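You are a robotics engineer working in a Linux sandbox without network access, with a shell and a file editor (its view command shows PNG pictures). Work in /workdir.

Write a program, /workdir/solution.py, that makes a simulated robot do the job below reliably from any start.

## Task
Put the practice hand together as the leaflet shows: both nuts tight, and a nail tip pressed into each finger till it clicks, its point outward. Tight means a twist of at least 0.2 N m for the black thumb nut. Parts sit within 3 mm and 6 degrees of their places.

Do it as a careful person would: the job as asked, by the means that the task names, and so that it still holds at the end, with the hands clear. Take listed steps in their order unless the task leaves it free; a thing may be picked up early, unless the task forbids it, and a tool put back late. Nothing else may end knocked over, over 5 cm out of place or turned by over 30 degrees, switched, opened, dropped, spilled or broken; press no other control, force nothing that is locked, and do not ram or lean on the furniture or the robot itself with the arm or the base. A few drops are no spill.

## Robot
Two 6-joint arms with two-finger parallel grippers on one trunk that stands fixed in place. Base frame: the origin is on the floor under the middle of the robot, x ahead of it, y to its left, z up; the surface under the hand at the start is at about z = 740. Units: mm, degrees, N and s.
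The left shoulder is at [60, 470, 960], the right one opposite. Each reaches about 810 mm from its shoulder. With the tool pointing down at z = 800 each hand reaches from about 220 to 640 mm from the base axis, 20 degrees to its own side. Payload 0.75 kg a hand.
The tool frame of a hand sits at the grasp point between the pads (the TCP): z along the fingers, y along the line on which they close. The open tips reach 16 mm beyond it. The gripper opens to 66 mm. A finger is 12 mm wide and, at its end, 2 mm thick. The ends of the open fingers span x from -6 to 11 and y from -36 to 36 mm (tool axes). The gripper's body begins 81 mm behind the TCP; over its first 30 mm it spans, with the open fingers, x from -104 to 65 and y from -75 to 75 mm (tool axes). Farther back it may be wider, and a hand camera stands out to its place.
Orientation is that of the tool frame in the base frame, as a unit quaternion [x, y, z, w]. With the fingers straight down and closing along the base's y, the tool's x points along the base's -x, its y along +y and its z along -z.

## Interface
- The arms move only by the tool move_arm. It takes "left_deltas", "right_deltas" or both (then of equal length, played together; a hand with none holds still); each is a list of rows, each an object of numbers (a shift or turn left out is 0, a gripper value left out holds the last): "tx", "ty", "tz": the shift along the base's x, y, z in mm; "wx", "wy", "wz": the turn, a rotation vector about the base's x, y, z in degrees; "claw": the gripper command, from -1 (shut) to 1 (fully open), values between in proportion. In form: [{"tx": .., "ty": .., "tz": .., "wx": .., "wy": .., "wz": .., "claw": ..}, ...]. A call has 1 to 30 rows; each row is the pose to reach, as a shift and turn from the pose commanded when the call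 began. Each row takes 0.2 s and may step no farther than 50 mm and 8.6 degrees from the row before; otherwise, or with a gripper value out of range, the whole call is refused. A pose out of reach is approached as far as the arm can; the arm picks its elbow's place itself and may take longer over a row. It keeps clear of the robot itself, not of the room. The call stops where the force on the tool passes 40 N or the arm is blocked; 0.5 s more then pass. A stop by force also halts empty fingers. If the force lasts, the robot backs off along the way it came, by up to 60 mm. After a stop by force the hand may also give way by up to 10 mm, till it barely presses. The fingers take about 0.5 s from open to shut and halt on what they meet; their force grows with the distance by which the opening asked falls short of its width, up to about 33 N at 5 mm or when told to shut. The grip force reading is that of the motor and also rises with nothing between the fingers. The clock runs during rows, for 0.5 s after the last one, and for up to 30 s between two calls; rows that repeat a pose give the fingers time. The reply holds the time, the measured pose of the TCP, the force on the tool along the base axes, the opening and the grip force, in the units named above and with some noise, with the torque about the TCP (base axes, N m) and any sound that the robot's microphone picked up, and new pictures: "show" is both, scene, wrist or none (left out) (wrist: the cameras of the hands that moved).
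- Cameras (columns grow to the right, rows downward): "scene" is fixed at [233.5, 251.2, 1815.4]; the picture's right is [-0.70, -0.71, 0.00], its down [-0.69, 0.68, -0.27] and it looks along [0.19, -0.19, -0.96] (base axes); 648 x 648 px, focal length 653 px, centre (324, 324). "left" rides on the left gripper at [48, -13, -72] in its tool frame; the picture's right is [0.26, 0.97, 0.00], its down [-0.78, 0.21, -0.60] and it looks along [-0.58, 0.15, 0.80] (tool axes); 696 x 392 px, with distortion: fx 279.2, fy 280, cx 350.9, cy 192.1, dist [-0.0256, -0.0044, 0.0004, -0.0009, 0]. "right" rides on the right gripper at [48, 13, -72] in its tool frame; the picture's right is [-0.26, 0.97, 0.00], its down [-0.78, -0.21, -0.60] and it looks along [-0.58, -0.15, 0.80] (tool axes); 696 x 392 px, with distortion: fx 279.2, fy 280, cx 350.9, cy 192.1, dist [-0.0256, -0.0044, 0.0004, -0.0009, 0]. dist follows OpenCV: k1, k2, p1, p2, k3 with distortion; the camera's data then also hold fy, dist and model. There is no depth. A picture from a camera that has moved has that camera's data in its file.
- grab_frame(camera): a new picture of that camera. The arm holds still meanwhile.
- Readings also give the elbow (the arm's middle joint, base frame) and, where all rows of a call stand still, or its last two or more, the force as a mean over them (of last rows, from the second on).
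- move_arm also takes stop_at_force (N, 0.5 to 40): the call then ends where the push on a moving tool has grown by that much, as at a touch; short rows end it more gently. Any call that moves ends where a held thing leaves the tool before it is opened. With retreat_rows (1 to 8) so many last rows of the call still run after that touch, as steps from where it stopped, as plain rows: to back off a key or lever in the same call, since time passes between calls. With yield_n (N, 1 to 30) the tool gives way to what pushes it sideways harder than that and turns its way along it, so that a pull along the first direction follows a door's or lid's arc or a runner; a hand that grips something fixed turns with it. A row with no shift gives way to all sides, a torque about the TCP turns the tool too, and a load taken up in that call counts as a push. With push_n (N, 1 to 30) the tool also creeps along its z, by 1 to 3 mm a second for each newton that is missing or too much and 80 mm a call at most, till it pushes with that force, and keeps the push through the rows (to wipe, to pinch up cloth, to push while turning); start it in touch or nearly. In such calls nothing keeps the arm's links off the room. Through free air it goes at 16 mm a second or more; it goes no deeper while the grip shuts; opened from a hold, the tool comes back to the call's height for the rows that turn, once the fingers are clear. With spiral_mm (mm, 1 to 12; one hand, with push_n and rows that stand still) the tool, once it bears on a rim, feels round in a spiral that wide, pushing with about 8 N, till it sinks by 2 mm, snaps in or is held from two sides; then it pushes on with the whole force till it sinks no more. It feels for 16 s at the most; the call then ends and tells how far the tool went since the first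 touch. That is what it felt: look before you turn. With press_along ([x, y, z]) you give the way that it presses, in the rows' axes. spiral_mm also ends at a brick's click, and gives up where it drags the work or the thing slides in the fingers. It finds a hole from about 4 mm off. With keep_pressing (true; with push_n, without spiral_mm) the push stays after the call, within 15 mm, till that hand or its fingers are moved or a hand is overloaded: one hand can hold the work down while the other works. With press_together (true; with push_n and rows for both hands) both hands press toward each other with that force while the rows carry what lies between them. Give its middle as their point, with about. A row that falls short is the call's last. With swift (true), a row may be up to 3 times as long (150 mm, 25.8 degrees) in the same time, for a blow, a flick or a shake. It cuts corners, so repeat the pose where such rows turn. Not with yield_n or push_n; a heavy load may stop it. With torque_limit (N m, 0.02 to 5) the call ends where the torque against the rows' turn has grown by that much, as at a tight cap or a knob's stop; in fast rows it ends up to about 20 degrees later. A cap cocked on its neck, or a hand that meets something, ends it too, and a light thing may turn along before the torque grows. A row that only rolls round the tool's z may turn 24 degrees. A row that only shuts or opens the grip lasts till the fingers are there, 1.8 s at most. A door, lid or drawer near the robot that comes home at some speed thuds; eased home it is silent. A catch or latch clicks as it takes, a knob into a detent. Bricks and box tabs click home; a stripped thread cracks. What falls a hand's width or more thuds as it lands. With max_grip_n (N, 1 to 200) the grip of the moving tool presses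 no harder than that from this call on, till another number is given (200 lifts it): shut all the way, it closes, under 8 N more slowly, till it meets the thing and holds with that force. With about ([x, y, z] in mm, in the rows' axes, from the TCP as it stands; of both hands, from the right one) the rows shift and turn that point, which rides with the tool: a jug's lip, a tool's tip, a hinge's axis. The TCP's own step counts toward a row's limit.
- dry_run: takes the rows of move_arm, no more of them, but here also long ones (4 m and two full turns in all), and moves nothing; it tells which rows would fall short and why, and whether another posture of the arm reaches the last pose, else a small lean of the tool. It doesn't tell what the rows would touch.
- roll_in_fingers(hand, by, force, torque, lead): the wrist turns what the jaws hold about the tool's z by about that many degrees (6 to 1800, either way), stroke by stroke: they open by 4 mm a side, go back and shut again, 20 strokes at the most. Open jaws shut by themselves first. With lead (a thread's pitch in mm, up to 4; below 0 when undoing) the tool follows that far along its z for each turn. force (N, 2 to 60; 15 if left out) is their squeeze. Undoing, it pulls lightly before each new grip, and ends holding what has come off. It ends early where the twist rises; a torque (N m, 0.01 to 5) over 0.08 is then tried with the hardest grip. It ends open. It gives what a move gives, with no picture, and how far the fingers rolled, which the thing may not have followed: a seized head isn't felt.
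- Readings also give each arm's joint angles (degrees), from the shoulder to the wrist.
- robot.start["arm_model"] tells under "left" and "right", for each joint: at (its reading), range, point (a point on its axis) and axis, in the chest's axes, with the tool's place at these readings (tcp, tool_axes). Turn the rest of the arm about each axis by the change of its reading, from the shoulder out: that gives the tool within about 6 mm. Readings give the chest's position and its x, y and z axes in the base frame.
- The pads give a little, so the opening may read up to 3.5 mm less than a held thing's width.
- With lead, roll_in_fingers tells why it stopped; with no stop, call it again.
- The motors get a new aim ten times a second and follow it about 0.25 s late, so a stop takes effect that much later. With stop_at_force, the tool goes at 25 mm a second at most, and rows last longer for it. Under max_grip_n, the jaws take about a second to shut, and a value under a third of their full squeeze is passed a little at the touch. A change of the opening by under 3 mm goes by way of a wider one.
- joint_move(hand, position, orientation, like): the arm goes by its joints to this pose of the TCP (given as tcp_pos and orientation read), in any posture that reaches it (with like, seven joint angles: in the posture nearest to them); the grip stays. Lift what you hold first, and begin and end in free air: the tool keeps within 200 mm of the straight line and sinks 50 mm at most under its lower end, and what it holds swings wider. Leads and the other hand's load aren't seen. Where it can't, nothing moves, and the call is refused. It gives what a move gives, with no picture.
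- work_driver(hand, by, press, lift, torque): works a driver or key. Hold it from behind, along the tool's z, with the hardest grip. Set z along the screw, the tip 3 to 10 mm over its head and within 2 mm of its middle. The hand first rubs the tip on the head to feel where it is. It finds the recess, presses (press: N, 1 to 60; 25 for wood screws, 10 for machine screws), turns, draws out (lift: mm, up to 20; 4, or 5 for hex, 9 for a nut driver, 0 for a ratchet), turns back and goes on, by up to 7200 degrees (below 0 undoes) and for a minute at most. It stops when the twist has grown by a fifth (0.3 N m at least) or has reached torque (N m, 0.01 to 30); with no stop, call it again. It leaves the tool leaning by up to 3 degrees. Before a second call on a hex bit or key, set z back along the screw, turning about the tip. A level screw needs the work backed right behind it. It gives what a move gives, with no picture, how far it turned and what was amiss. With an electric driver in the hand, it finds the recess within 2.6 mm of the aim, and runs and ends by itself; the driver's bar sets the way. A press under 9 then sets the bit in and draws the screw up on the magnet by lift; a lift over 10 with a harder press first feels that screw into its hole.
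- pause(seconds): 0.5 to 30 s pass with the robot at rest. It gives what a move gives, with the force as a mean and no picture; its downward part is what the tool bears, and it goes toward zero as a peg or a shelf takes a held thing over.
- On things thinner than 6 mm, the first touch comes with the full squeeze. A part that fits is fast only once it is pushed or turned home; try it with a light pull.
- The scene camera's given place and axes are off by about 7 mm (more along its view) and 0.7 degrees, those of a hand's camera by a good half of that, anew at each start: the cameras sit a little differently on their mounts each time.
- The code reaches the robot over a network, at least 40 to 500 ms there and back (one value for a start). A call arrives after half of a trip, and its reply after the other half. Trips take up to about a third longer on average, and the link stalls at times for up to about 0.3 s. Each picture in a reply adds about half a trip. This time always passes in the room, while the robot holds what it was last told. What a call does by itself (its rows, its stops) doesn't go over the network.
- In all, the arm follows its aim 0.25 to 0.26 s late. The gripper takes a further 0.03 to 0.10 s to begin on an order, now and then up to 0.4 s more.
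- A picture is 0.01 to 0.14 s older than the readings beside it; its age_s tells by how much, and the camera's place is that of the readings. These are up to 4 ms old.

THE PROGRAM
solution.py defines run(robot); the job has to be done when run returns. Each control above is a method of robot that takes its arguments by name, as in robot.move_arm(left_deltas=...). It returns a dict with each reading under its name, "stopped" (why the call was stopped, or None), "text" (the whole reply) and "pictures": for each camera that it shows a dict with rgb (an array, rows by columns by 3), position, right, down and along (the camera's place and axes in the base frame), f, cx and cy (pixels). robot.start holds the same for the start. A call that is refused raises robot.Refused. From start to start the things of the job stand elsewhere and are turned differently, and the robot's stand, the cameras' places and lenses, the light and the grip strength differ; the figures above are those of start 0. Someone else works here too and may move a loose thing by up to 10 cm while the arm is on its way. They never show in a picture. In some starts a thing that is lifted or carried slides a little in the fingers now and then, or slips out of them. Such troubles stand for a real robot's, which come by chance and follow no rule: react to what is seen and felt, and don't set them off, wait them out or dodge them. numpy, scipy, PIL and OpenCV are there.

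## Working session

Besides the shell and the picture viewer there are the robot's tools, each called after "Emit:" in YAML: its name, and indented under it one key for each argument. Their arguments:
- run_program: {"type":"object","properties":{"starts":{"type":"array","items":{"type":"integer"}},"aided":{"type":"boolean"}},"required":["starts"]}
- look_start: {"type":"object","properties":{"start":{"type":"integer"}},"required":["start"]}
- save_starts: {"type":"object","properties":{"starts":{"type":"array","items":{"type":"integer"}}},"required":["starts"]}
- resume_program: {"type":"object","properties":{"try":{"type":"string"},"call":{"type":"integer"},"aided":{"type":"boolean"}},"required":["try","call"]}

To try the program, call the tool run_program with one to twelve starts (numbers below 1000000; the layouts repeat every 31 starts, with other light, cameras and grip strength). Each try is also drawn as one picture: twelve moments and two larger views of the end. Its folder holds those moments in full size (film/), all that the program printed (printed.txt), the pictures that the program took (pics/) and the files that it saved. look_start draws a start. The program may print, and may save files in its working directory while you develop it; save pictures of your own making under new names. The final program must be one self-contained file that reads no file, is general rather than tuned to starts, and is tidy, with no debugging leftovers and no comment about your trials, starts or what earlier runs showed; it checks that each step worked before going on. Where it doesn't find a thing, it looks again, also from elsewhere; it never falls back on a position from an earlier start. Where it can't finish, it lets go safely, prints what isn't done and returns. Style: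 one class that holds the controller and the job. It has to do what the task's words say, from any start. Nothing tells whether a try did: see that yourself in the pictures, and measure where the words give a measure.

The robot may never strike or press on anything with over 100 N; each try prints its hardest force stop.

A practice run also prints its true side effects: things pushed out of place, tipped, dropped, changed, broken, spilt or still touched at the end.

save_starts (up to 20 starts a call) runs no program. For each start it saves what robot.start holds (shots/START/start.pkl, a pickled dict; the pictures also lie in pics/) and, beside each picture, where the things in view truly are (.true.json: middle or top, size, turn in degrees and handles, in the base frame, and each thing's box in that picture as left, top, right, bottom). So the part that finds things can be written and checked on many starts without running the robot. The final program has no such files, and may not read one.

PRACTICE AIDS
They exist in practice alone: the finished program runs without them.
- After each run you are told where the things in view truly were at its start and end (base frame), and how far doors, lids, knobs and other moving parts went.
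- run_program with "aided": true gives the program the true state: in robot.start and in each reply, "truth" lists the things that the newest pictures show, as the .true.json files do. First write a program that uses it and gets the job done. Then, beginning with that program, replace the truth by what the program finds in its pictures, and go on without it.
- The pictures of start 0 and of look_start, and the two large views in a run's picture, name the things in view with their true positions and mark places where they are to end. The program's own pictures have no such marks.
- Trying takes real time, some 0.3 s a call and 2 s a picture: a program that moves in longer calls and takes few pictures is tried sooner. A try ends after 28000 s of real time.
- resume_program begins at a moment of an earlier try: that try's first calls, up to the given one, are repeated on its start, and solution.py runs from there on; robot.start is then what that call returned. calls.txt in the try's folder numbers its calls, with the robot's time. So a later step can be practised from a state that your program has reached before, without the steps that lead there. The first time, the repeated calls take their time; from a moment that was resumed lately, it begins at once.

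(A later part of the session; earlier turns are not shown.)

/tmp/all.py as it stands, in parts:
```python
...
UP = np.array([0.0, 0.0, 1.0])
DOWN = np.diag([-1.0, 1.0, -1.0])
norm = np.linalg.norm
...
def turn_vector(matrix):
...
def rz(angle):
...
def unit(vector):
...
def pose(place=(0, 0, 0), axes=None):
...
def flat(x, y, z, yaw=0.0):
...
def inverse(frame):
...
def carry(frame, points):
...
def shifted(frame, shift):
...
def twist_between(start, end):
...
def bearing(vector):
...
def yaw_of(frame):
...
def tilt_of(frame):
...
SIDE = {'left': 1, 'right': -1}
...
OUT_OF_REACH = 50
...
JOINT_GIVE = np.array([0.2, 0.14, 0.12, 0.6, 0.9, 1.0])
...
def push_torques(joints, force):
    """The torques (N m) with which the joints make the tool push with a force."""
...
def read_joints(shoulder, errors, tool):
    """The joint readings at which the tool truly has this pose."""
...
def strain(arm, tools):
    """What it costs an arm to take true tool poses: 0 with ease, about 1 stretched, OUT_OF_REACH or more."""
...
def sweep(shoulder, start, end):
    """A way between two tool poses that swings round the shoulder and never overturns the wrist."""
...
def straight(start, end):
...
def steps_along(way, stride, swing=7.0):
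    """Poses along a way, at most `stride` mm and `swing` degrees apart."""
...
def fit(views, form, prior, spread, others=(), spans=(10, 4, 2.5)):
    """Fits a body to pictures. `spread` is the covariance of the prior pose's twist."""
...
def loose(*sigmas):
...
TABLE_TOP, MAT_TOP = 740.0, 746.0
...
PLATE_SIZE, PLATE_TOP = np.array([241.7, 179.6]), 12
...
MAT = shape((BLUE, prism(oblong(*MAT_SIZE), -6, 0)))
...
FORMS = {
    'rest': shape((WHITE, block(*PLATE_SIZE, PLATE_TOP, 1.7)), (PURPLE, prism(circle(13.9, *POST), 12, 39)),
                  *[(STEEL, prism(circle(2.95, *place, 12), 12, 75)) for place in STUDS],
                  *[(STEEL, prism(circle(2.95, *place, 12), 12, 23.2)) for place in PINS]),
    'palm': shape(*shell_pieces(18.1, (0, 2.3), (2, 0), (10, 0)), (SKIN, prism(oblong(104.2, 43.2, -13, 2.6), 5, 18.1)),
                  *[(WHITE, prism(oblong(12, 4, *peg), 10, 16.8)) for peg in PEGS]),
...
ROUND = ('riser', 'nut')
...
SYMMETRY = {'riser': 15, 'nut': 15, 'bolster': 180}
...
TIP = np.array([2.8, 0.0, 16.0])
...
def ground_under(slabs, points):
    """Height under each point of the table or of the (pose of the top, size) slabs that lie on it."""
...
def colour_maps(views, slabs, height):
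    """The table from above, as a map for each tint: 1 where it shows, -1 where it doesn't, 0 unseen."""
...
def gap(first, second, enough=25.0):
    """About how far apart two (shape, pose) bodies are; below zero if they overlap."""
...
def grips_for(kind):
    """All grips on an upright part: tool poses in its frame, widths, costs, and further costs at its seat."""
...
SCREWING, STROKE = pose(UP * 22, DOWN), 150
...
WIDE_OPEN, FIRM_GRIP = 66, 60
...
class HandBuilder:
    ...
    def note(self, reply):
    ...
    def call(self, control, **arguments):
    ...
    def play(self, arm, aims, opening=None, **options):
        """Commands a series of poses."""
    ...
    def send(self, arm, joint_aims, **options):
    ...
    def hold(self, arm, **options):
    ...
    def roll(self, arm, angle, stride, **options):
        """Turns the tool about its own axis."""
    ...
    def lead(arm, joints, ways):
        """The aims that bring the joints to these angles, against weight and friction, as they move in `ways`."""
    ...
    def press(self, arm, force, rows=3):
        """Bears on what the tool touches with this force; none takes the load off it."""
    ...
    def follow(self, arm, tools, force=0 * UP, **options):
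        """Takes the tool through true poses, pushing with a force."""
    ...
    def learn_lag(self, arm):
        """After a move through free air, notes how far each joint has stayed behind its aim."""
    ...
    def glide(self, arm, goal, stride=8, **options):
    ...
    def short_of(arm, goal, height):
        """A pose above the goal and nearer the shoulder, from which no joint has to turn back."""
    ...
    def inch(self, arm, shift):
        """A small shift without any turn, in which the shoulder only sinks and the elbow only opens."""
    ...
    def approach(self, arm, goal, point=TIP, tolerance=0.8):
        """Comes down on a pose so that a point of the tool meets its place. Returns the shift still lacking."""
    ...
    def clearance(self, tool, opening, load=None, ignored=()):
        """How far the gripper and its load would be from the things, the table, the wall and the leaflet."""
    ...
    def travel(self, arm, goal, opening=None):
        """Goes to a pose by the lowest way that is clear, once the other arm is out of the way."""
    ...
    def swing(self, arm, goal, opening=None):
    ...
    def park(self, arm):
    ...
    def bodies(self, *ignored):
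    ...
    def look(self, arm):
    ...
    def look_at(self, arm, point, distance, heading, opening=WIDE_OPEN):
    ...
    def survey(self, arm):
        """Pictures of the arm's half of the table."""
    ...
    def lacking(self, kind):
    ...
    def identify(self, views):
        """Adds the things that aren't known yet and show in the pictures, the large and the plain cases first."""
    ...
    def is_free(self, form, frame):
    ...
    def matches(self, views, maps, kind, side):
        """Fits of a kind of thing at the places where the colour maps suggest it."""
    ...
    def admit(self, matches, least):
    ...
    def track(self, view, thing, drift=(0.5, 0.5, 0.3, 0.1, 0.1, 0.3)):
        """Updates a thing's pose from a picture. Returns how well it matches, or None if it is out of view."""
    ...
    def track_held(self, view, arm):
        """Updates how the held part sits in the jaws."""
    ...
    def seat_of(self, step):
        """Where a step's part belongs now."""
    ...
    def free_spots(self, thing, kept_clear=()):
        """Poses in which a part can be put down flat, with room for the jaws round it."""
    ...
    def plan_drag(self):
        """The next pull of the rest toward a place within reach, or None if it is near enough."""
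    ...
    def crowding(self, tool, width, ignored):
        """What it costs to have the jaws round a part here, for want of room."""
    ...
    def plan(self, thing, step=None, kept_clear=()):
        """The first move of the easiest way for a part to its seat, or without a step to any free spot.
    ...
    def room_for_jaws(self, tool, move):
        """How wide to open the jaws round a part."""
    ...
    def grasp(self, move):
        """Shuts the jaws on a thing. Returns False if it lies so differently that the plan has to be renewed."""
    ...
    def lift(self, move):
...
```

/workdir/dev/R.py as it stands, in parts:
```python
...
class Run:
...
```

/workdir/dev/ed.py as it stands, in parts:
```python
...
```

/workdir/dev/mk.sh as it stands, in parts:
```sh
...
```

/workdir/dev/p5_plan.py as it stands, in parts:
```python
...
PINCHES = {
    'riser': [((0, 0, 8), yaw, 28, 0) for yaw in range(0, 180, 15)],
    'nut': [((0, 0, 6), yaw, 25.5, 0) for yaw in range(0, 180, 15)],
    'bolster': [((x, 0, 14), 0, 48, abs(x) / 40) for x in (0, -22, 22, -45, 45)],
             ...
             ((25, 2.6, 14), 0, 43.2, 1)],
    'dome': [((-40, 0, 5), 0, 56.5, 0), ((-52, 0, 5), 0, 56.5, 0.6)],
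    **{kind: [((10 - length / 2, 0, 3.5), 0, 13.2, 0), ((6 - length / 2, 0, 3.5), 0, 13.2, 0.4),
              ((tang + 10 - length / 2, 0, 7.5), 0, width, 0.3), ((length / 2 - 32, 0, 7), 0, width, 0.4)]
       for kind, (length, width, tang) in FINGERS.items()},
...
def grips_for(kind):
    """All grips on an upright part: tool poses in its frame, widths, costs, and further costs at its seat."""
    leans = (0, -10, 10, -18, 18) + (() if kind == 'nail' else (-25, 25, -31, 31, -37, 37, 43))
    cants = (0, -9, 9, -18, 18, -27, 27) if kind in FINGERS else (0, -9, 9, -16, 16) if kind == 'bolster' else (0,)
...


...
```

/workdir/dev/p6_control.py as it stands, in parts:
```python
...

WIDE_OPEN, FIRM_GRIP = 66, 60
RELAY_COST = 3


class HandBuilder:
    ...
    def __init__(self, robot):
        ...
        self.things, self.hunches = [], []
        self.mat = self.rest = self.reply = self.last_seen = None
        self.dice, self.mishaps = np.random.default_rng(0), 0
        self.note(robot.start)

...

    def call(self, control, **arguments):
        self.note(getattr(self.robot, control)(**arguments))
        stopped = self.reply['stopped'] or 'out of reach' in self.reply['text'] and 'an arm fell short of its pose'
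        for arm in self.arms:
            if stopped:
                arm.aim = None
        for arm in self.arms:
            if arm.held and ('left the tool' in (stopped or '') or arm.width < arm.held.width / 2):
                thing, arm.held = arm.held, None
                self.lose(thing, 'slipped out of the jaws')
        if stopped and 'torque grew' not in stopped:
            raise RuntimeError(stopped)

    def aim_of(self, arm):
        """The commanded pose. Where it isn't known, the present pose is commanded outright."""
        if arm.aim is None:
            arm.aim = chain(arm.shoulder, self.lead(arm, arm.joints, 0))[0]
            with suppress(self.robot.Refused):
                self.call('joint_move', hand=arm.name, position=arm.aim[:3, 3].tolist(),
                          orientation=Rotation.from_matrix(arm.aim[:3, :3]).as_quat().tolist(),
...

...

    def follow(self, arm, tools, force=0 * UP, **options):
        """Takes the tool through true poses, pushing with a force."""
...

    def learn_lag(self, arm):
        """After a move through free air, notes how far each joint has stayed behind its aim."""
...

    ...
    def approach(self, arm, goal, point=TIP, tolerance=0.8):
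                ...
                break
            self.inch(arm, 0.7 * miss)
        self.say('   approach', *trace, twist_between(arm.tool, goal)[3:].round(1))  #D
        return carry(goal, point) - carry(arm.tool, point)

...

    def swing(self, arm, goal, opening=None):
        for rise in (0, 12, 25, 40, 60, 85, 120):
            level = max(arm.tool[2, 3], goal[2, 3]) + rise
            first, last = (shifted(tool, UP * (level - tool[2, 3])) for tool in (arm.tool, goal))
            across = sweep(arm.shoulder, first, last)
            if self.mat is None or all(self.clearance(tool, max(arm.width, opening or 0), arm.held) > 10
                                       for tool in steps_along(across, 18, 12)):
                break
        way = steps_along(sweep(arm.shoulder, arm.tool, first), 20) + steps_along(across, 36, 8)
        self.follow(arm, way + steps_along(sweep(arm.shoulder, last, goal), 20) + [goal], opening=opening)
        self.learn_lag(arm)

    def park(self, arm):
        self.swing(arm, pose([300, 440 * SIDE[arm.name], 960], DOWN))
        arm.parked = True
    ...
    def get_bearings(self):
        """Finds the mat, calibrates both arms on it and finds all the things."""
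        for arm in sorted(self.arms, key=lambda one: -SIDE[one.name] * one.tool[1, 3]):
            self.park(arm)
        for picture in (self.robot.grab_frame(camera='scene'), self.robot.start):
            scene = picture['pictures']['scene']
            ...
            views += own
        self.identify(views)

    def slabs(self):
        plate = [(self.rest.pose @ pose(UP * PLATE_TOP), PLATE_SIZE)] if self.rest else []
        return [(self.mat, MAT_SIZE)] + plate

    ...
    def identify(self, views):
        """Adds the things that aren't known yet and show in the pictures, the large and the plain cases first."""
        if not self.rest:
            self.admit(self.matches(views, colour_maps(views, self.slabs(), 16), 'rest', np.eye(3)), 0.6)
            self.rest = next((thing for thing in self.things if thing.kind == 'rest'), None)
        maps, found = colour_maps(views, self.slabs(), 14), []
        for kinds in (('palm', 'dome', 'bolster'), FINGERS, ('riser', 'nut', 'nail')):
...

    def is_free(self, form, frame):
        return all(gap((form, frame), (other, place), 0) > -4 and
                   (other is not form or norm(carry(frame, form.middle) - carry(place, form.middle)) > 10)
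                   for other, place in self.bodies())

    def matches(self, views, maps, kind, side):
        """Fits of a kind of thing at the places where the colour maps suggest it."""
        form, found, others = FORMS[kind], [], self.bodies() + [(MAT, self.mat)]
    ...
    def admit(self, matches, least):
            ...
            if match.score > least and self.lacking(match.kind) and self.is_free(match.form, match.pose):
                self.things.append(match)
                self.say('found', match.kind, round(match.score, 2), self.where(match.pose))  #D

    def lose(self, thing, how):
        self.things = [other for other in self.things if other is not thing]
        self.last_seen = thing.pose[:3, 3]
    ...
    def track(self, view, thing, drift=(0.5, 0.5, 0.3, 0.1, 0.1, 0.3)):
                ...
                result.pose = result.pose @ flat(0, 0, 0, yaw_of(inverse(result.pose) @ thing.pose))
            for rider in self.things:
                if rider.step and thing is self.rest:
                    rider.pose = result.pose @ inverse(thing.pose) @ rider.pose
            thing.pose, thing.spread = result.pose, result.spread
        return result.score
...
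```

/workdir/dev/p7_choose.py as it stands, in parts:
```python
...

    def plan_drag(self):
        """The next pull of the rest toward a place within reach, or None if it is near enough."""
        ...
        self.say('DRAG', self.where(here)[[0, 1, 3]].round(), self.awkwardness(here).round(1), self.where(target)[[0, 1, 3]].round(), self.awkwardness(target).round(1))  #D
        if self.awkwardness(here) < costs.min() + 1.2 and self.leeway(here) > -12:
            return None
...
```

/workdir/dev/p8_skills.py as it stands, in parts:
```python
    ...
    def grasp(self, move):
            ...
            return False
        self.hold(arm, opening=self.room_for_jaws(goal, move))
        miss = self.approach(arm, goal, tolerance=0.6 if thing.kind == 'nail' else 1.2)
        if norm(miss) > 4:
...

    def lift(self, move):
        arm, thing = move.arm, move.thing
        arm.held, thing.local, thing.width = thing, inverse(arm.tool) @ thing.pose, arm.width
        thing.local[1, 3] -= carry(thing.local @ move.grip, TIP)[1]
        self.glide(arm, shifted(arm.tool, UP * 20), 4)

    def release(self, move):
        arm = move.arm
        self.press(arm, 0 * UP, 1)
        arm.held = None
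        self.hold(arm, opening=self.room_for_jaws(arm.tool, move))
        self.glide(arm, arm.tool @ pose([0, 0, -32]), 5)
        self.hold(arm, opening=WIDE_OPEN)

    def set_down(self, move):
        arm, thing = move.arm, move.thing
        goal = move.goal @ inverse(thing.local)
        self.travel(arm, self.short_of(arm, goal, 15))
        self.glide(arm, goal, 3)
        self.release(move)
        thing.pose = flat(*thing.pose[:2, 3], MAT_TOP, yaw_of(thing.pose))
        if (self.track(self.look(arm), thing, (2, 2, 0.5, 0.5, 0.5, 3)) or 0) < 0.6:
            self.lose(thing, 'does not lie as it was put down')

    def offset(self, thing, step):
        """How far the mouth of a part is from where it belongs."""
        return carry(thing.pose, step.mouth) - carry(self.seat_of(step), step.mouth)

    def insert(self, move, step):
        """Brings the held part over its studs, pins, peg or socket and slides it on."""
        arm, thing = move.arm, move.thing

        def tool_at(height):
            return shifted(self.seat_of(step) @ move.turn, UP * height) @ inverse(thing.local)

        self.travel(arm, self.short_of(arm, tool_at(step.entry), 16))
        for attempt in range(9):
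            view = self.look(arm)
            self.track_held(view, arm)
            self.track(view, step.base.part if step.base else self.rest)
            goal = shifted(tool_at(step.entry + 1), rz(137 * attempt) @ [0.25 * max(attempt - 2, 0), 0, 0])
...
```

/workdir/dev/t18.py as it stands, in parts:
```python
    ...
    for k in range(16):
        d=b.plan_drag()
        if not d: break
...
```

View /workdir/shots/16/pics/000_scene.png

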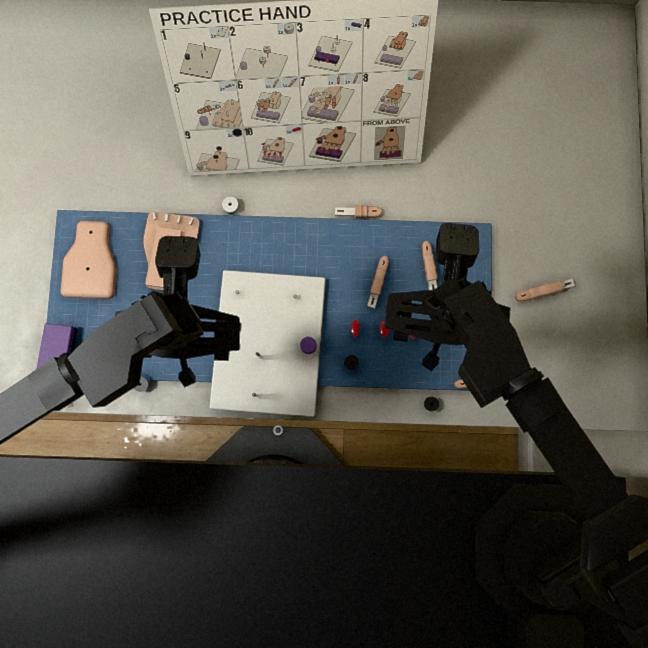

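```bash
cd /workdir/dev && python3 - <<'EOF'
from ed import *
rep(5,"""    'riser': [((0, 0, 8), yaw, 28, 0) for yaw in range(0, 180, 15)],
    'nut': [((0, 0, 6), yaw, 25.5, 0) for yaw in range(0, 180, 15)],""",
"""    'riser': [((0, 0, z), yaw, 28, cost) for yaw in range(0, 180, 15) for z, cost in ((8, 0), (13, 0.8))],
    'nut': [((0, 0, z), yaw, 25.5, cost) for yaw in range(0, 180, 15) for z, cost in ((6, 0), (10, 1))],""")
rep(5,"""    'dome': [((-40, 0, 5), 0, 56.5, 0), ((-52, 0, 5), 0, 56.5, 0.6)],""",
"""    'dome': [((-40, 0, 5), 0, 56.5, 0), ((-52, 0, 5), 0, 56.5, 0.6), ((-40, 0, 8), 0, 56.5, 1.5)],""")
rep(5,"""((length / 2 - 32, 0, 7), 0, width, 0.4)]""","""((length / 2 - 32, 0, 7), 0, width, 0.4),
              ((tang + 10 - length / 2, 0, 11.5), 0, width, 1.2)]""")
rep(5,"""    leans = (0, -10, 10, -18, 18) + (() if kind == 'nail' else (-25, 25, -31, 31, -37, 37, 43))""",
"""    leans = (0, -10, 10, -18, 18, -25, 25, -31, 31, -37, 37, 43)""")
rep(7,"def plan_drag(self):","def plan_drag(self, leniency):")
rep(7,"costs.min() + 1.2 and","costs.min() + leniency and")
EOF
sed -i 's/d=b.plan_drag()/d=b.plan_drag(2+k\/4)/' t18.py; (python3 t18.py $(seq 0 15) > /tmp/a 2>&1 &  python3 t18.py $(seq 16 30) > /tmp/b 2>&1; wait); cat /tmp/a /tmp/b | cut -c1-200
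```

```text
0 [ -80.   24. -108.] ~ris0 ~pal0 S10 S2 P10 =1.2 9s ringer4> 17s
1 [ -67.   48. -108.] S3 a8 S5 S1 b1 ~bol0 b5 =3.0 9s ringer6> 16s
2 [-70.  20. -92.] ~pal0 S10 a6 ~thu0 P5 S8 =1.7 8s 14s
3 [ -73.   35. -106.] ~pal0 S10 S7 ~nut0 a9 =3.3 7s thuumb5> indger4> ringer7> reanut4 15s
4 [-64.  10. -88.] ~pal0 S6 ~ris0 ~ris0 S10 a4 P8 =3.7 9s litger7> litger5 15s
5 [-75.  17. -66.] ~ris0 ~pal0 P8 a10 b2 =1.7 7s bolter12> bolter7> 12s
6 [ -65.   13. -102.] ~ris0 ~pal0 S9 ~med0 b6 P9 =1.3 8s 14s
7 [-88.  17. -89.] P7 b10 S6 b3 =1.3 6s litger8> 13s
8 [-97.  -5. -84.] P10 P4 b9 =4.5 4s litger4 11s
9 [-43.   7. -96.] ~pal1 S10 b7 a2 S7 =1.8 7s litger8> 14s
10 [-72.  10. -91.] ~pal0 S10 b3 S8 S3 ~nut0 a6 =1.2 9s 16s
11 [ -74.   19. -105.] ~pal0 ~nut0 S10 S6 ~sho0 a9 =1.2 9s 15s
12 [ -90.   72. -112.] ~pal0 S10 S6 ~ris0 P6 =2.6 7s 12s
13 [ -20.    4. -111.] ~pal0 ~med0 S10 a5 P6 =3.3 7s 14s
14 [ -97.   30. -112.] ~pal0 ~nut0 S10 b3 P8 =2.9 8s 15s
15 [ -92.   58. -110.] ~pal1 S10 ~ris0 ~ris0 ~med0 P6 S4 =2.0 10s midger1> 16s
16 [-98.  10. -69.] b6 P8 a4 S4 ~nut0 b2 =1.8 12s froser4 bolter9> thuumb7> 20s
17 [ -86.   18. -105.] ~ris0 ~pal0 S10 S4 P9 =1.0 7s 14s
18 [ -91.   61. -112.] ~pal1 S8 ~ris0 P5 S9 =2.4 7s midger7> DOMED SHELL!! 14s
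19 [ -88.   35. -111.] ~pal1 S10 P9 b2 a1 S1 S1 ~ris0 P1 =9.0 12s thuumb11> thuumb6 litger4 naiail4 19s
20 [ -72.   16. -102.] ~ris0 ~pal0 S10 a5 S10 =1.2 7s thuumb5> 13s
21 [ -69.   76. -119.] ~ris0 ~pal1 S4 S10 =1.5 5s 11s
22 [-82.  38. -82.] ~pal0 S10 a8 b10 =4.3 5s ringer6> litger5 12s
23 [-35.   2. -87.] =3.3 1s ringer7> litger4 9s
24 [-40.  15. -86.] ~pal0 S10 a8 P4 S6 =4.1 7s ringer4 litger5 13s
25 [-76.   4. -99.] ~ris0 ~pal0 S10 b6 P10 =1.5 7s 13s
26 [ -84.   31. -113.] ~ris0 ~bol0 ~pal0 S10 S3 P8 =0.6 8s ringer6> 15s
27 [ -96.   31. -112.] ~pal0 S10 S5 a3 a5 =3.4 7s 13s
28 [ -86.   42. -112.] ~pal1 S10 S3 ~nut0 a7 S2 =2.0 8s thuumb5> 15s
29 [ -93.   29. -113.] ~ris0 ~ris0 ~pal1 S10 S3 P9 =9.0 8s thuumb6 ringer12> litger7> litger4 domome5> reanut6> naiail4 19s
30 [ -38.   22. -112.] ~pal0 S9 a8 S3 =3.5 6s ringer5> litger5> reanut4> 15s
```

```bash
cd /workdir && grep -h "TEXT" runs/0{19,20,21,22,23}*/trace.txt | cut -d' ' -f3- | sed 's/[0-9.]\+/N/g' | cut -c1-110 | sort | uniq -c | sort -rn | head; grep -A48 "MOVE nail" runs/022*/trace.txt | grep -v track | cut -c1-170 | head -50
```

```text
     74 TEXT left hand out of reach, approached as far as the arm can: row N (row N: the arm would meet the other arm;
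      9 TEXT left hand out of reach, approached as far as the arm can: row N (row N: the arm would meet the robot's bo
      6 TEXT left hand out of reach, approached as far as the arm can: row N (row N: joint N at its end (N is at the s
      2 TEXT left hand out of reach, approached as far as the arm can: row N (row N: the arm is stretched; short by N 
      1 TEXT right hand out of reach, approached as far as the arm can: row N (row N: joint N at its end (N is at the 
      1 TEXT heard: snap
[514 859] MOVE nail of the thumb 0.5 right [0.8 0. 0.5] [16. -0. 179.] [356.2 15.9 796.5 -137.7 0.6] 
[522 877] approach [3.2 0.9 -7.4] [0.5 0.4 -1.7] [0.1 0.2 0.1] [-0. -0.2 0.2]
[523 878] closed 12.9 32.7 [-1.47 0.89 -0.39 0.25 0.2 0.59]
[530 890] approach [2.9 -0.3 -7.1] [1.8 -0.2 -1.6] [0.8 -0.2 -0.4] [-0.5 -0.1 -0.4] [-0. -0.2 0.3]
[531 890] enter [0.58 1.17 5.17] [-3.9 -7. 2.7]
[532 892] pushed [-0.04 -0.15 3.68] [3.7 5.7 5.6]
[534 894] in [0.55 0.39 3.4] [0.51 -0. 0.26] [3.1 4.7 -2.4]
[535 895] seated [0.72 0.72 2.9] [1.7 2.8 5.8]
[536 896] press 8 [0.93 0.62 2.41] [-0.4 -0.9 6.9] 12.9
[537 897] press 16 [0.52 -0.23 0.51] [-2.1 -2.7 11.] 12.9
[538 897] TEXT heard: snap
[538 899] press 24 [0.42 -0.44 0.19] [-0.8 -0.8 16.8] 12.9
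[543 904] final [0.23 0.44 0.56 -0.5 0.45 -0.07]
[543 904] MOVE nail of the index finger 0.1 right [0.8 0. 0.5] [0. 0. 180.] [389.7 -64.7 796.6 -103.5 0.] 
[549 914] approach [3. -0.2 -7.1] [1.5 -0.5 -2.3] [0.3 -0.1 -0.2] [-0.1 -0.1 -0.1]
[550 916] closed 12.9 33.1 [-0.99 0.04 -0.12 0.09 -0.14 -0.23]
[561 930] approach [5.3 -1.5 -7.5] [6.8 0.5 1.6] [2.3 0.7 1.2] [1.1 0.5 -0.1] [0.4 0.5 0.2] [0.1 0.5 0.3] [-0.4 0.5 0.3] [1.3 -1.1 -0.]
[562 931] enter [0.7 0.6 5.56] [-5. -7.6 2.4]
[563 932] pushed [-0.04 -0.45 5.07] [3.5 2.2 3.7]
[572 942] approach [7.6 0.3 -7.9] [6.6 0.5 1.9] [2.3 0.3 1.5] [0.2 0.5 0.1] [0.1 0.5 -0.] [-0. 0.4 -0.] [1.5 -1.4 0.2]
[573 943] enter [0.59 0.37 5.78] [-3.4 -4.9 2.5]
[574 944] pushed [-1.16 -0.09 4.79] [0.9 0.4 3.5]
[581 952] approach [7.2 1.4 -6.4] [1.1 1.4 -1.6] [1. 0.4 -0.6] [0.2 0.2 -0.4] [0.3 -0.2 -0.6]
[582 953] enter [-0.27 0.75 5.07] [-3.7 -7.2 2.]
[583 954] pushed [0.37 -1.01 4.29] [0.9 2.6 4.8]
[585 956] in [-0.37 -1.15 4.15] [0.05 -0.23 1.22] [6.7 8.2 -1.6]
[594 966] approach [2.2 1.1 -7.6] [0.8 1.1 -1.3] [0.5 1. -0.4] [0.2 1. -0.4] [-1.6 0.8 -0.5] [-2. -0.2 -0.4] [-0.7 0.2 0.1]
[605 977] approach [-0.2 1.4 -6.5] [-0.2 1.3 -2.2] [-1.1 1.2 -2.2] [-0.8 1.1 0.8] [-1.3 1. 0.8] [-1.3 -0.5 0.8] [-1.5 -0.5 0.8] [-0.9 0.6 0.3]
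[616 988] approach [-2.2 1.2 -6.9] [-3.8 0.9 -3.2] [-3.7 0.8 -0.3] [-4.4 0.8 -0.1] [-4.5 0.7 -0.1] [-4.6 0.5 0.3] [-4.7 -0.9 0.2] [-1.5 1.2 -0.6]
[624 997] approach [-4.3 2.7 -7.2] [-5. 1.3 -1.8] [-5.5 0.7 -1.3] [-6. 0.4 -1.3] [-6.1 0. 0.1] [-1.7 1.6 -0.1]
[634 1007] approach [-4.6 2.3 -6.5] [-5.4 2.1 -2.8] [-6. 0.9 -0.8] [-6.5 -0.7 -0.6] [-6.7 -0.8 -0.6] [-6.8 -0.7 -0.6] [-7. -0.1 0.9] [-2. 2. -0.2]
[642 1015] approach [-4.9 1.4 -7.1] [-5.9 1.2 -1.9] [-5.9 0.6 -1.] [-6.7 0.4 -1.1] [-6.8 0.2 0.1] [-2. 2. -0.5]
[644 1017] TROUBLE the nail of the index finger does not go on
```

```bash
cd /workdir/dev && python3 - <<'EOF'
from ed import *
rep(6,"""WIDE_OPEN, FIRM_GRIP = 66, 60
RELAY_COST = 3
""","""WIDE_OPEN, FIRM_GRIP = 66, 60
RELAY_COST = 3
DRAG_FORCE, TIGHT_TORQUE = 15, 0.24
""")
rep(6,"""        self.mat = self.rest = self.reply = self.last_seen = None
        self.dice, self.mishaps = np.random.default_rng(0), 0
""","""        self.mat = self.rest = self.reply = self.last_seen = self.move = None
        self.dice, self.mishaps, self.pulls, self.clicked = np.random.default_rng(0), 0, 0, False
""")
sub(6,"    def call(self","    def aim_of",'''    def call(self, control, **arguments):
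        self.note(getattr(self.robot, control)(**arguments))
        text = self.reply['text']
        self.clicked |= 'snap' in text or 'click' in text
        stopped = self.reply['stopped'] or 'an arm fell short of its pose' * ('out of reach' in text)
        if stopped:
            self.forget_aims()
        for arm in self.arms:
            if arm.held and ('left the tool' in stopped or arm.width < arm.held.width / 2):
                thing, arm.held = arm.held, None
                self.lose(thing, 'slipped out of the jaws')
        if stopped and 'torque grew' not in stopped:
            raise RuntimeError(stopped)

    def forget_aims(self):
        for arm in self.arms:
            arm.aim = None

''')
sub(6,"    def follow(self","    def learn_lag",'''    def follow(self, arm, tools, push=0.0, **options):
        """Takes the tool through true poses, pushing along its way with a force."""
        aims, last = [], arm.joints
        for before, tool in zip([arm.tool, *tools], tools):
            joints = read_joints(arm.shoulder, arm.errors, tool)
            moves = abs(joints - last) > 0.05
            arm.ways[moves] = np.sign(joints - last)[moves]
            last = np.where(moves, joints, last)
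            force = push * unit(carry(tool, TIP) - carry(before, TIP))
            aims.append(self.lead(arm, joints, arm.ways) + push_torques(joints, force) * JOINT_GIVE)
        self.send(arm, aims, **options)

''')
rep(6,"""            self.inch(arm, 0.7 * miss)
""","""            self.inch(arm, 0.7 * miss - 0.12 * outward * (miss @ outward))
""")
sub(6,"    def swing(self","    def park",'''    def swing(self, arm, goal, opening=None):
        far = norm((goal - arm.tool)[:2, 3]) > 60
        for rise in (0, 12, 25, 40, 60, 85, 120):
            level = max(arm.tool[2, 3], goal[2, 3], far * (MAT_TOP + 62)) + rise
            first, last = (shifted(tool, UP * (level - tool[2, 3])) for tool in (arm.tool, goal))
            across = sweep(arm.shoulder, first, last)
            if self.mat is None or all(self.clearance(tool, max(arm.width, opening or 0), arm.held) > 8 + 6 * far
                                       for tool in [first] + steps_along(across, 18, 12)):
                break
        way = steps_along(sweep(arm.shoulder, arm.tool, first), 20) + steps_along(across, 36, 8)
        self.follow(arm, way + steps_along(sweep(arm.shoulder, last, goal), 20) + [goal], opening=opening)
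        self.learn_lag(arm)

''')
rep(6,"""        plate = [(self.rest.pose @ pose(UP * PLATE_TOP), PLATE_SIZE)] if self.rest else []
""","""        plate = [] if self.lacking('rest') else [(self.rest.pose @ pose(UP * PLATE_TOP), PLATE_SIZE)]
""")
rep(6,"""        if not self.rest:
            self.admit(self.matches(views, colour_maps(views, self.slabs(), 16), 'rest', np.eye(3)), 0.6)
            self.rest = next((thing for thing in self.things if thing.kind == 'rest'), None)
""","""        if self.lacking('rest'):
            self.admit(self.matches(views, colour_maps(views, self.slabs(), 16), 'rest', np.eye(3)), 0.6)
""")
sub(6,"    def is_free(self","    def matches",'''    def is_free(self, form, frame):
        riders = [thing for thing in self.things if thing.step and form is FORMS['rest']]
        return all(gap((form, frame), (other, place), 0) > -(30 if other is FORMS['rest'] else 4) and
                   (other is not form or norm(carry(frame, form.middle) - carry(place, form.middle)) > 10)
                   for other, place in self.bodies(*riders))

''')
rep(6,"-(30 if other is FORMS['rest'] else 4)","-4")
rep(6,"""                self.things.append(match)
""","""                self.things.append(match)
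                if match.kind == 'rest':
                    self.shift_rest(match.pose)
                    self.rest = match
""")
rep(6,"""            for rider in self.things:
                if rider.step and thing is self.rest:
                    rider.pose = result.pose @ inverse(thing.pose) @ rider.pose
""","""            if thing is self.rest:
                self.shift_rest(result.pose)
""")
rep(6,"    def lose(self",'''    def shift_rest(self, frame):
        """Takes the seated parts along to a new pose of the rest."""
        for thing in self.things:
            if thing.step:
                thing.pose = frame @ inverse(self.rest.pose) @ thing.pose

    def lose(self''')
sub(8,"    def lift(self",None,'''    def lift(self, move):
        arm, thing, self.move = move.arm, move.thing, move
        arm.held, thing.local, thing.width = thing, inverse(arm.tool) @ thing.pose, arm.width
        thing.local[1, 3] -= carry(thing.local @ move.grip, TIP)[1]
        self.glide(arm, shifted(arm.tool, UP * 20), 4)

    def release(self, move):
        arm = move.arm
        self.press(arm, 0 * UP, 1)
        arm.held = None
        self.hold(arm, opening=self.room_for_jaws(arm.tool, move))
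        self.glide(arm, arm.tool @ pose([0, 0, -32]), 5)
        self.hold(arm, opening=WIDE_OPEN)

    def set_down(self, move):
        arm, thing = move.arm, move.thing
        self.travel(arm, self.short_of(arm, move.goal @ move.grip, 15))
        self.track_held(self.look(arm), arm)
        goal = move.goal @ move.grip
        ground = ground_under(self.slabs(), move.goal[None, :3, 3])[0]
        self.glide(arm, shifted(goal, UP * (ground - carry(goal @ thing.local, thing.form.points)[:, 2].min())), 3)
        self.release(move)
        thing.pose = flat(*thing.pose[:2, 3], ground, yaw_of(thing.pose))
        if (self.track(self.look(arm), thing, (2, 2, 0.5, 0.5, 0.5, 3)) or 0) < 0.68:
            self.lose(thing, 'does not lie as it was put down')

    def put_aside(self, move):
        """Puts the held part down on the nearest free spot."""
        spots, costs = self.free_spots(move.thing)
        costs += strain(move.arm, spots @ move.grip) + norm((spots - move.thing.pose)[:, :3, 3], axis=1) / 200
        best = min(np.argsort(costs)[:15],
                   key=lambda index: costs[index] + self.crowding(spots[index] @ move.grip, move.width, move.ignored))
        move.goal = spots[best]
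        self.set_down(move)

    def offset(self, thing, step):
        """How far the mouth of a part is from where it belongs."""
        return carry(thing.pose, step.mouth) - carry(self.seat_of(step), step.mouth)

    def sits(self, thing, step):
        offset, turned = self.offset(thing, step), inverse(self.seat_of(step)) @ thing.pose
        period = SYMMETRY.get(thing.kind, 360)
        askew = thing.kind not in ROUND and abs((yaw_of(turned) + period / 2) % period - period / 2) > 5
        return norm(offset[:2]) < 2.5 and -2.5 < offset[2] < step.stop + 2.5 and tilt_of(turned) < 5 and not askew

    def tool_over(self, move, step, height):
        """The tool's pose with the held part this far above its seat."""
        return shifted(self.seat_of(step) @ move.turn, UP * height) @ inverse(move.thing.local)

    def take_aim(self, move, step):
        """Measures the held part and its seat, and ends a little short of it."""
        arm = move.arm
        aside = pose([-42 * (step.kind == 'nail'), 0, 0])
        hover = self.short_of(arm, self.tool_over(move, step, step.entry), 16)
        self.travel(arm, hover @ aside if strain(arm, hover @ aside) < 5 else hover)
        view = self.look(arm)
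        if (self.track_held(view, arm) or 0) < 0.4 or strain(arm, self.tool_over(move, step, 0)) > 2 * OUT_OF_REACH:
            raise RuntimeError(f'the {step.name} has shifted in the jaws')
        base = step.base.part if step.base else self.rest
        if (self.track(view, base, (0.5, 0.5, 0.3, 0.1, 0.1, 1 if step.kind == 'nail' else 0.3)) or 0) < 0.5:
            self.lose(self.rest, 'is not where it was')
        self.glide(arm, self.short_of(arm, self.tool_over(move, step, step.entry), 16))

    def enter(self, move, step, attempt):
        """One try at getting the held part started on its studs, pins, peg or socket."""
        arm, thing = move.arm, move.thing
        scatter = rz(137 * attempt) @ [0.2 * max(attempt - 2, 0), 0, 0]
        goal = shifted(self.tool_over(move, step, step.entry + 1), scatter)
        miss = self.approach(arm, goal, carry(thing.local, step.mouth), 0.45)
        if norm(miss[:2]) > (1.5 if step.kind == 'nail' else 2.5):
            return False
        self.inch(arm, miss - 3.5 * UP)
        self.say('  enter', self.offset(thing, step), arm.force)  #D
        if self.offset(thing, step)[2] > step.entry - 1.5:
            self.press(arm, -3 * UP - 4 * unit((self.offset(thing, step) - scatter) * [1, 1, 0]))
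            self.say('  pushed', self.offset(thing, step), arm.force)  #D
        if self.offset(thing, step)[2] > step.entry - 1.5:
            return False
        self.glide(arm, self.tool_over(move, step, max(step.entry - 7, step.stop)), 1.5)
        if step.kind == 'nail':
            self.press(arm, -6 * UP)
        self.track_held(self.look(arm), arm)
        self.say('  in', self.offset(thing, step), twist_between(self.seat_of(step) @ move.turn, thing.pose)[3:], arm.force, arm.width)  #D
        offset = self.offset(thing, step)
        return offset[2] < step.entry - 2.5 and norm(offset[:2]) < 2.5

    def insert(self, move, step):
        """Brings the held part over its seat and slides it home."""
        arm, thing, self.clicked = move.arm, move.thing, False
        for attempt in range(12):
            self.take_aim(move, step)
            if self.enter(move, step, attempt) or self.clicked:
                break
            self.glide(arm, shifted(arm.tool, UP * (step.entry + 10 - self.offset(thing, step)[2])), 3)
        else:
            raise RuntimeError(f'the {step.name} does not go on')
        if step.kind != 'nail' and self.offset(thing, step)[2] > step.stop + 2:
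            self.glide(arm, self.tool_over(move, step, step.stop), 4)
        for force in (12, 18, 24, 30) if step.kind == 'nail' else (3,):
            if not self.clicked:
                self.press(arm, -force * UP)
                self.say('  seated', force, self.offset(thing, step), arm.force, arm.width)  #D
        self.release(move)
        self.inspect(arm, thing, self.seat_of(step) @ move.turn @ pose(UP * step.stop * (not self.clicked)))

    def inspect(self, arm, thing, expected):
        """Measures a part that has just been let go, starting from where it was and from where it should be."""
        view, before = self.look(arm), self.rest.pose
        self.track(view, self.rest)
        best = max((fit([view], thing.form, self.rest.pose @ inverse(before) @ prior, loose(0.6, 0.6, 1, 1, 1, 1.5),
                        self.bodies(thing) + [(MAT, self.mat)], (6, 3, 2)) for prior in (expected, thing.pose)),
                   key=lambda one: one.score - 0.02 * norm(twist_between(one.pose, expected)))
        thing.pose, thing.spread = best.pose, best.spread
        self.say('  final', round(best.score, 2), twist_between(self.rest.pose @ inverse(before) @ expected, thing.pose))  #D
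        if best.score < 0.55 and not self.clicked:
            self.lose(thing, 'is not on its seat')

    def carry_out(self, move, step=None):
        if move.cost >= OUT_OF_REACH:
            raise RuntimeError(f'the {move.thing.kind} is out of reach')
        self.say('MOVE', step.name if step else '~' + move.thing.kind, round(move.cost, 1), move.arm.name, carry(move.grip, TIP), turn_vector(move.grip[:3, :3] @ DOWN).round(), self.where(move.goal), 'relay' * (move.turn is None))  #D
        if self.grasp(move):
            self.lift(move)
            if move.turn is None:
                self.set_down(move)
            else:
                self.insert(move, step)

    def drag(self, pull):
        """Pulls the rest along a series of poses by one of its handles."""
        rest, grips = self.rest, grips_for('rest')
        rows = np.nonzero(norm(grips.tools[:, :3, :3] @ TIP + grips.tools[:, :3, 3] - pull.handle, axis=1) < 1)[0]
        costs = np.array([strain(arm, pull.way[:, None] @ grips.tools[rows]).max(axis=0) for arm in self.arms])
        costs += grips.costs[rows] + self.dice.random(costs.shape) * self.mishaps / 2
        options = [(costs[hand, index] + self.crowding(rest.pose @ grips.tools[rows[index]], grips.widths[rows[0]], ()),
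                    hand, rows[index]) for hand, index in zip(*np.divmod(np.argsort(costs, axis=None)[:25], len(rows)))]
        cost, hand, row = min(options)
        arm = self.arms[hand]
        self.say('MOVE rest', round(cost, 1), arm.name, pull.handle, len(pull.way) - 1, self.where(pull.way[-1]))  #D
        if cost >= OUT_OF_REACH:
            raise RuntimeError('the rest cannot be pulled nearer')
        move = Record(arm=arm, thing=rest, grip=grips.tools[row], width=grips.widths[row], ignored=())
        if not self.grasp(move):
            return
        grip = inverse(rest.pose) @ arm.tool
        tools = rest.pose @ inverse(pull.way[0]) @ pull.way @ grip
        self.follow(arm, [tool for pair in zip(tools, tools[1:]) for tool in steps_along(straight(*pair), 6)], DRAG_FORCE)
        heading = unit((tools[-1] - tools[-2])[:3, 3])
        self.play(arm, [shifted(arm.aim, heading * np.clip((tools[-1] - arm.tool)[:3, 3] @ heading, 0, 15) * share)
                        for share in (0.4, 0.8, 1, 1)])
        rest.pose = flat(*(arm.tool @ inverse(grip))[:2, 3], MAT_TOP, yaw_of(arm.tool @ inverse(grip)))
        self.pulls += 1
        self.release(move)
        self.glide(arm, arm.tool @ pose([0, 0, -45]))
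        view, pivot = self.look(arm), carry(rest.pose, pull.handle)
        best = max((fit([view], rest.form, pose(pivot, rz(angle)) @ shifted(rest.pose, -pivot),
                        loose(6, 6, 0.3, 0.1, 0.1, 5), self.bodies(rest) + [(MAT, self.mat)], (20, 10, 5, 2.5))
                    for angle in (0, -8, 8, -16, 16)), key=lambda one: one.score)
        self.say('  dragged', round(best.score, 2), twist_between(pull.way[-1], best.pose)[[0, 1, 5]])  #D
        rest.pose, rest.spread = best.pose, best.spread
        if best.score < 0.7:
            self.lose(rest, 'did not follow the pull')

    def tighten(self, step):
        """Screws a nut down in strokes till it has withstood the twist twice running, and sees that it is down."""
        def stroke_start(arm):
            tool = pose(self.seat_of(step)[:3, 3]) @ SCREWING
            return tool @ flat(0, 0, 0, -STROKE - read_joints(arm.shoulder, arm.errors, tool)[5])

        arm, nut, stops = min(self.arms, key=lambda one: strain(one, stroke_start(one))), step.part, 0
        self.travel(arm, self.short_of(arm, stroke_start(arm), 25), WIDE_OPEN)
        if (self.track(self.look(arm), self.rest) or 0) < 0.5:
            self.lose(self.rest, 'is not where it was')
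        self.hold(arm, opening=42)
        for _ in range(14):
            miss = carry(stroke_start(arm), UP * 12) - carry(arm.tool, UP * 12)
            if norm(miss[:2]) > 2.5 or abs(miss[2]) > 4:
                self.glide(arm, self.short_of(arm, stroke_start(arm), 14))
                self.approach(arm, stroke_start(arm), UP * 12)
            self.press(arm, 0 * UP, 1)
            self.hold(arm, opening=0, max_grip_n=FIRM_GRIP)
            if arm.width < 20:
                raise RuntimeError(f'the jaws missed the {step.name}')
            self.roll(arm, 2 * STROKE, 10.5, torque_limit=TIGHT_TORQUE)
            stops = stops + 1 if self.reply['stopped'] and (not stops or arm.joints[5] < 60 - STROKE) else 0
            self.say('  stroke', miss, arm.joints[5].round(), self.reply[arm.name + '_moment'], arm.width, self.reply[arm.name + '_grip_force'], stops)  #D
            if stops == 2:
                self.roll(arm, 20, 5)
                self.say('TIGHT', self.reply[arm.name + '_moment'][2], arm.width)  #D
            self.hold(arm, opening=38)
            if stops == 2:
                break
            self.roll(arm, -STROKE - arm.joints[5], 23)
        self.glide(arm, shifted(arm.tool, UP * 30))
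        self.hold(arm, opening=WIDE_OPEN)
        self.clicked = False
        self.inspect(arm, nut, pose(self.seat_of(step)[:3, 3], nut.pose[:3, :3]))
        return stops == 2 and self.offset(nut, step)[2] < 2

    # ------------------------------------------------------------ the job

    def search(self, kind):
        """Looks for a kind of thing where it was last seen, where there was a hint of it, then everywhere."""
        for point in [self.last_seen] * (self.last_seen is not None) + self.hunches[:3]:
            if self.lacking(kind):
                arm = min(self.arms, key=lambda one: norm(one.shoulder - point))
                heading = bearing(point - arm.shoulder)
                self.last_seen = None
                self.identify([self.look_at(arm, point, 240, heading + change) for change in (-110, 0, 110)])
        for arm in sorted(self.arms, key=lambda one: one.parked):
            if self.lacking(kind):
                self.identify(self.survey(arm))

    def spares(self, kind):
        """The things of a kind that aren't built in yet."""
        self.search(kind)
        spares = [thing for thing in self.things if thing.kind == kind and not thing.step]
        if not spares:
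            raise RuntimeError(f'no {kind} is to be found')
        return spares

    def fetch_rest(self):
        """One move toward having the rest where the arms reach all of it. Returns True once it is there."""
        self.spares('rest')
        for kind in FORMS:
            self.search(kind)
        pull = self.plan_drag(2 + self.pulls / 2)
        if pull and pull.in_the_way:
            self.carry_out(self.plan(pull.in_the_way[0], None, [(self.rest.form, frame) for frame in pull.swept]))
        elif pull:
            self.drag(pull)
        return not pull

    def fit_part(self, step):
        """One move toward having a step's part on its seat. Returns True once it is there."""
        self.spares('rest')
        spares = self.spares(step.kind)
        for thing in spares:
            if self.sits(thing, step):
                step.part, thing.step = thing, step
                return True
        self.carry_out(min((self.plan(thing, step) for thing in spares), key=lambda move: move.cost), step)
        return False

    def recover(self):
        """Puts down what is held, and gets the jaws clear."""
        for arm in self.arms:
            if arm.held:
                self.put_aside(self.move)
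            elif not arm.parked:
                self.hold(arm, opening=min(arm.width + 8, WIDE_OPEN))
                self.glide(arm, arm.tool @ pose([0, 0, -30 * (arm.tool[2, 3] < MAT_TOP + 120)]))

    def persist(self, action, *arguments):
        """Repeats an action till it returns True, and recovers from what goes wrong on the way."""
        self.mishaps, troubled = 0, False
        for _ in range(30):
            try:
                if troubled:
                    self.recover()
                troubled = False
                if self.mishaps > 8:
                    break
                if action(*arguments):
                    return True
            except (RuntimeError, self.robot.Refused) as trouble:
                self.say('TROUBLE', trouble)  #D
                if not isinstance(trouble, RuntimeError):
                    self.forget_aims()
                self.mishaps, troubled = self.mishaps + 1, True
        return False

    def assemble(self):
        jobs = [('find the mat', self.get_bearings), ('bring the rest within reach', self.fetch_rest)]
        for step in self.steps:
            jobs.append((f'fit the {step.name}', self.fit_part, step))
            if step.kind == 'nut':
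                jobs.append((f'tighten the {step.name}', self.tighten, step))
        while jobs and self.persist(*jobs[0][1:]):
            del jobs[0]
        self.persist(self.stand_clear)
        print('Not done: ' + ', '.join(job[0] for job in jobs) if jobs else 'The practice hand is put together.')

    def stand_clear(self):
        for arm in sorted(self.arms, key=lambda one: -SIDE[one.name] * one.tool[1, 3]):
            if not arm.parked:
                self.park(arm)
        return True
''')
rep(6,"""        for arm in sorted(self.arms, key=lambda one: -SIDE[one.name] * one.tool[1, 3]):
            self.park(arm)
""","""        self.stand_clear()
""")
rep(6,"""        self.identify(views)

    def slabs""","""        self.identify(views)
        return True

    def slabs""")
rep(8,"""        self.hold(arm, opening=self.room_for_jaws(goal, move))
        miss""","""        self.glide(arm, self.short_of(arm, goal, 20), opening=self.room_for_jaws(goal, move))
        miss""")
EOF
cat > e15.py <<'EOF'
def run(robot): guarded(robot,lambda b:b.assemble())
EOF
grep -n "Refused" -r /workdir/runs/*/printed.txt | head -3; bash mk.sh dev/e15.py
```

```text
/workdir/runs/003_start0/printed.txt:1:['Refused', 'start']
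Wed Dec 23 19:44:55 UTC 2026
```

```bash
cd /workdir/dev && python3 - <<'EOF'
from ed import *
rep(8,"if not isinstance(trouble, RuntimeError):","if isinstance(trouble, self.robot.Refused):")
EOF
bash mk.sh dev/e15.py; ls ../runs | tail -2
```

```text
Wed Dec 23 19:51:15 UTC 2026
023_start0
023_start5
```

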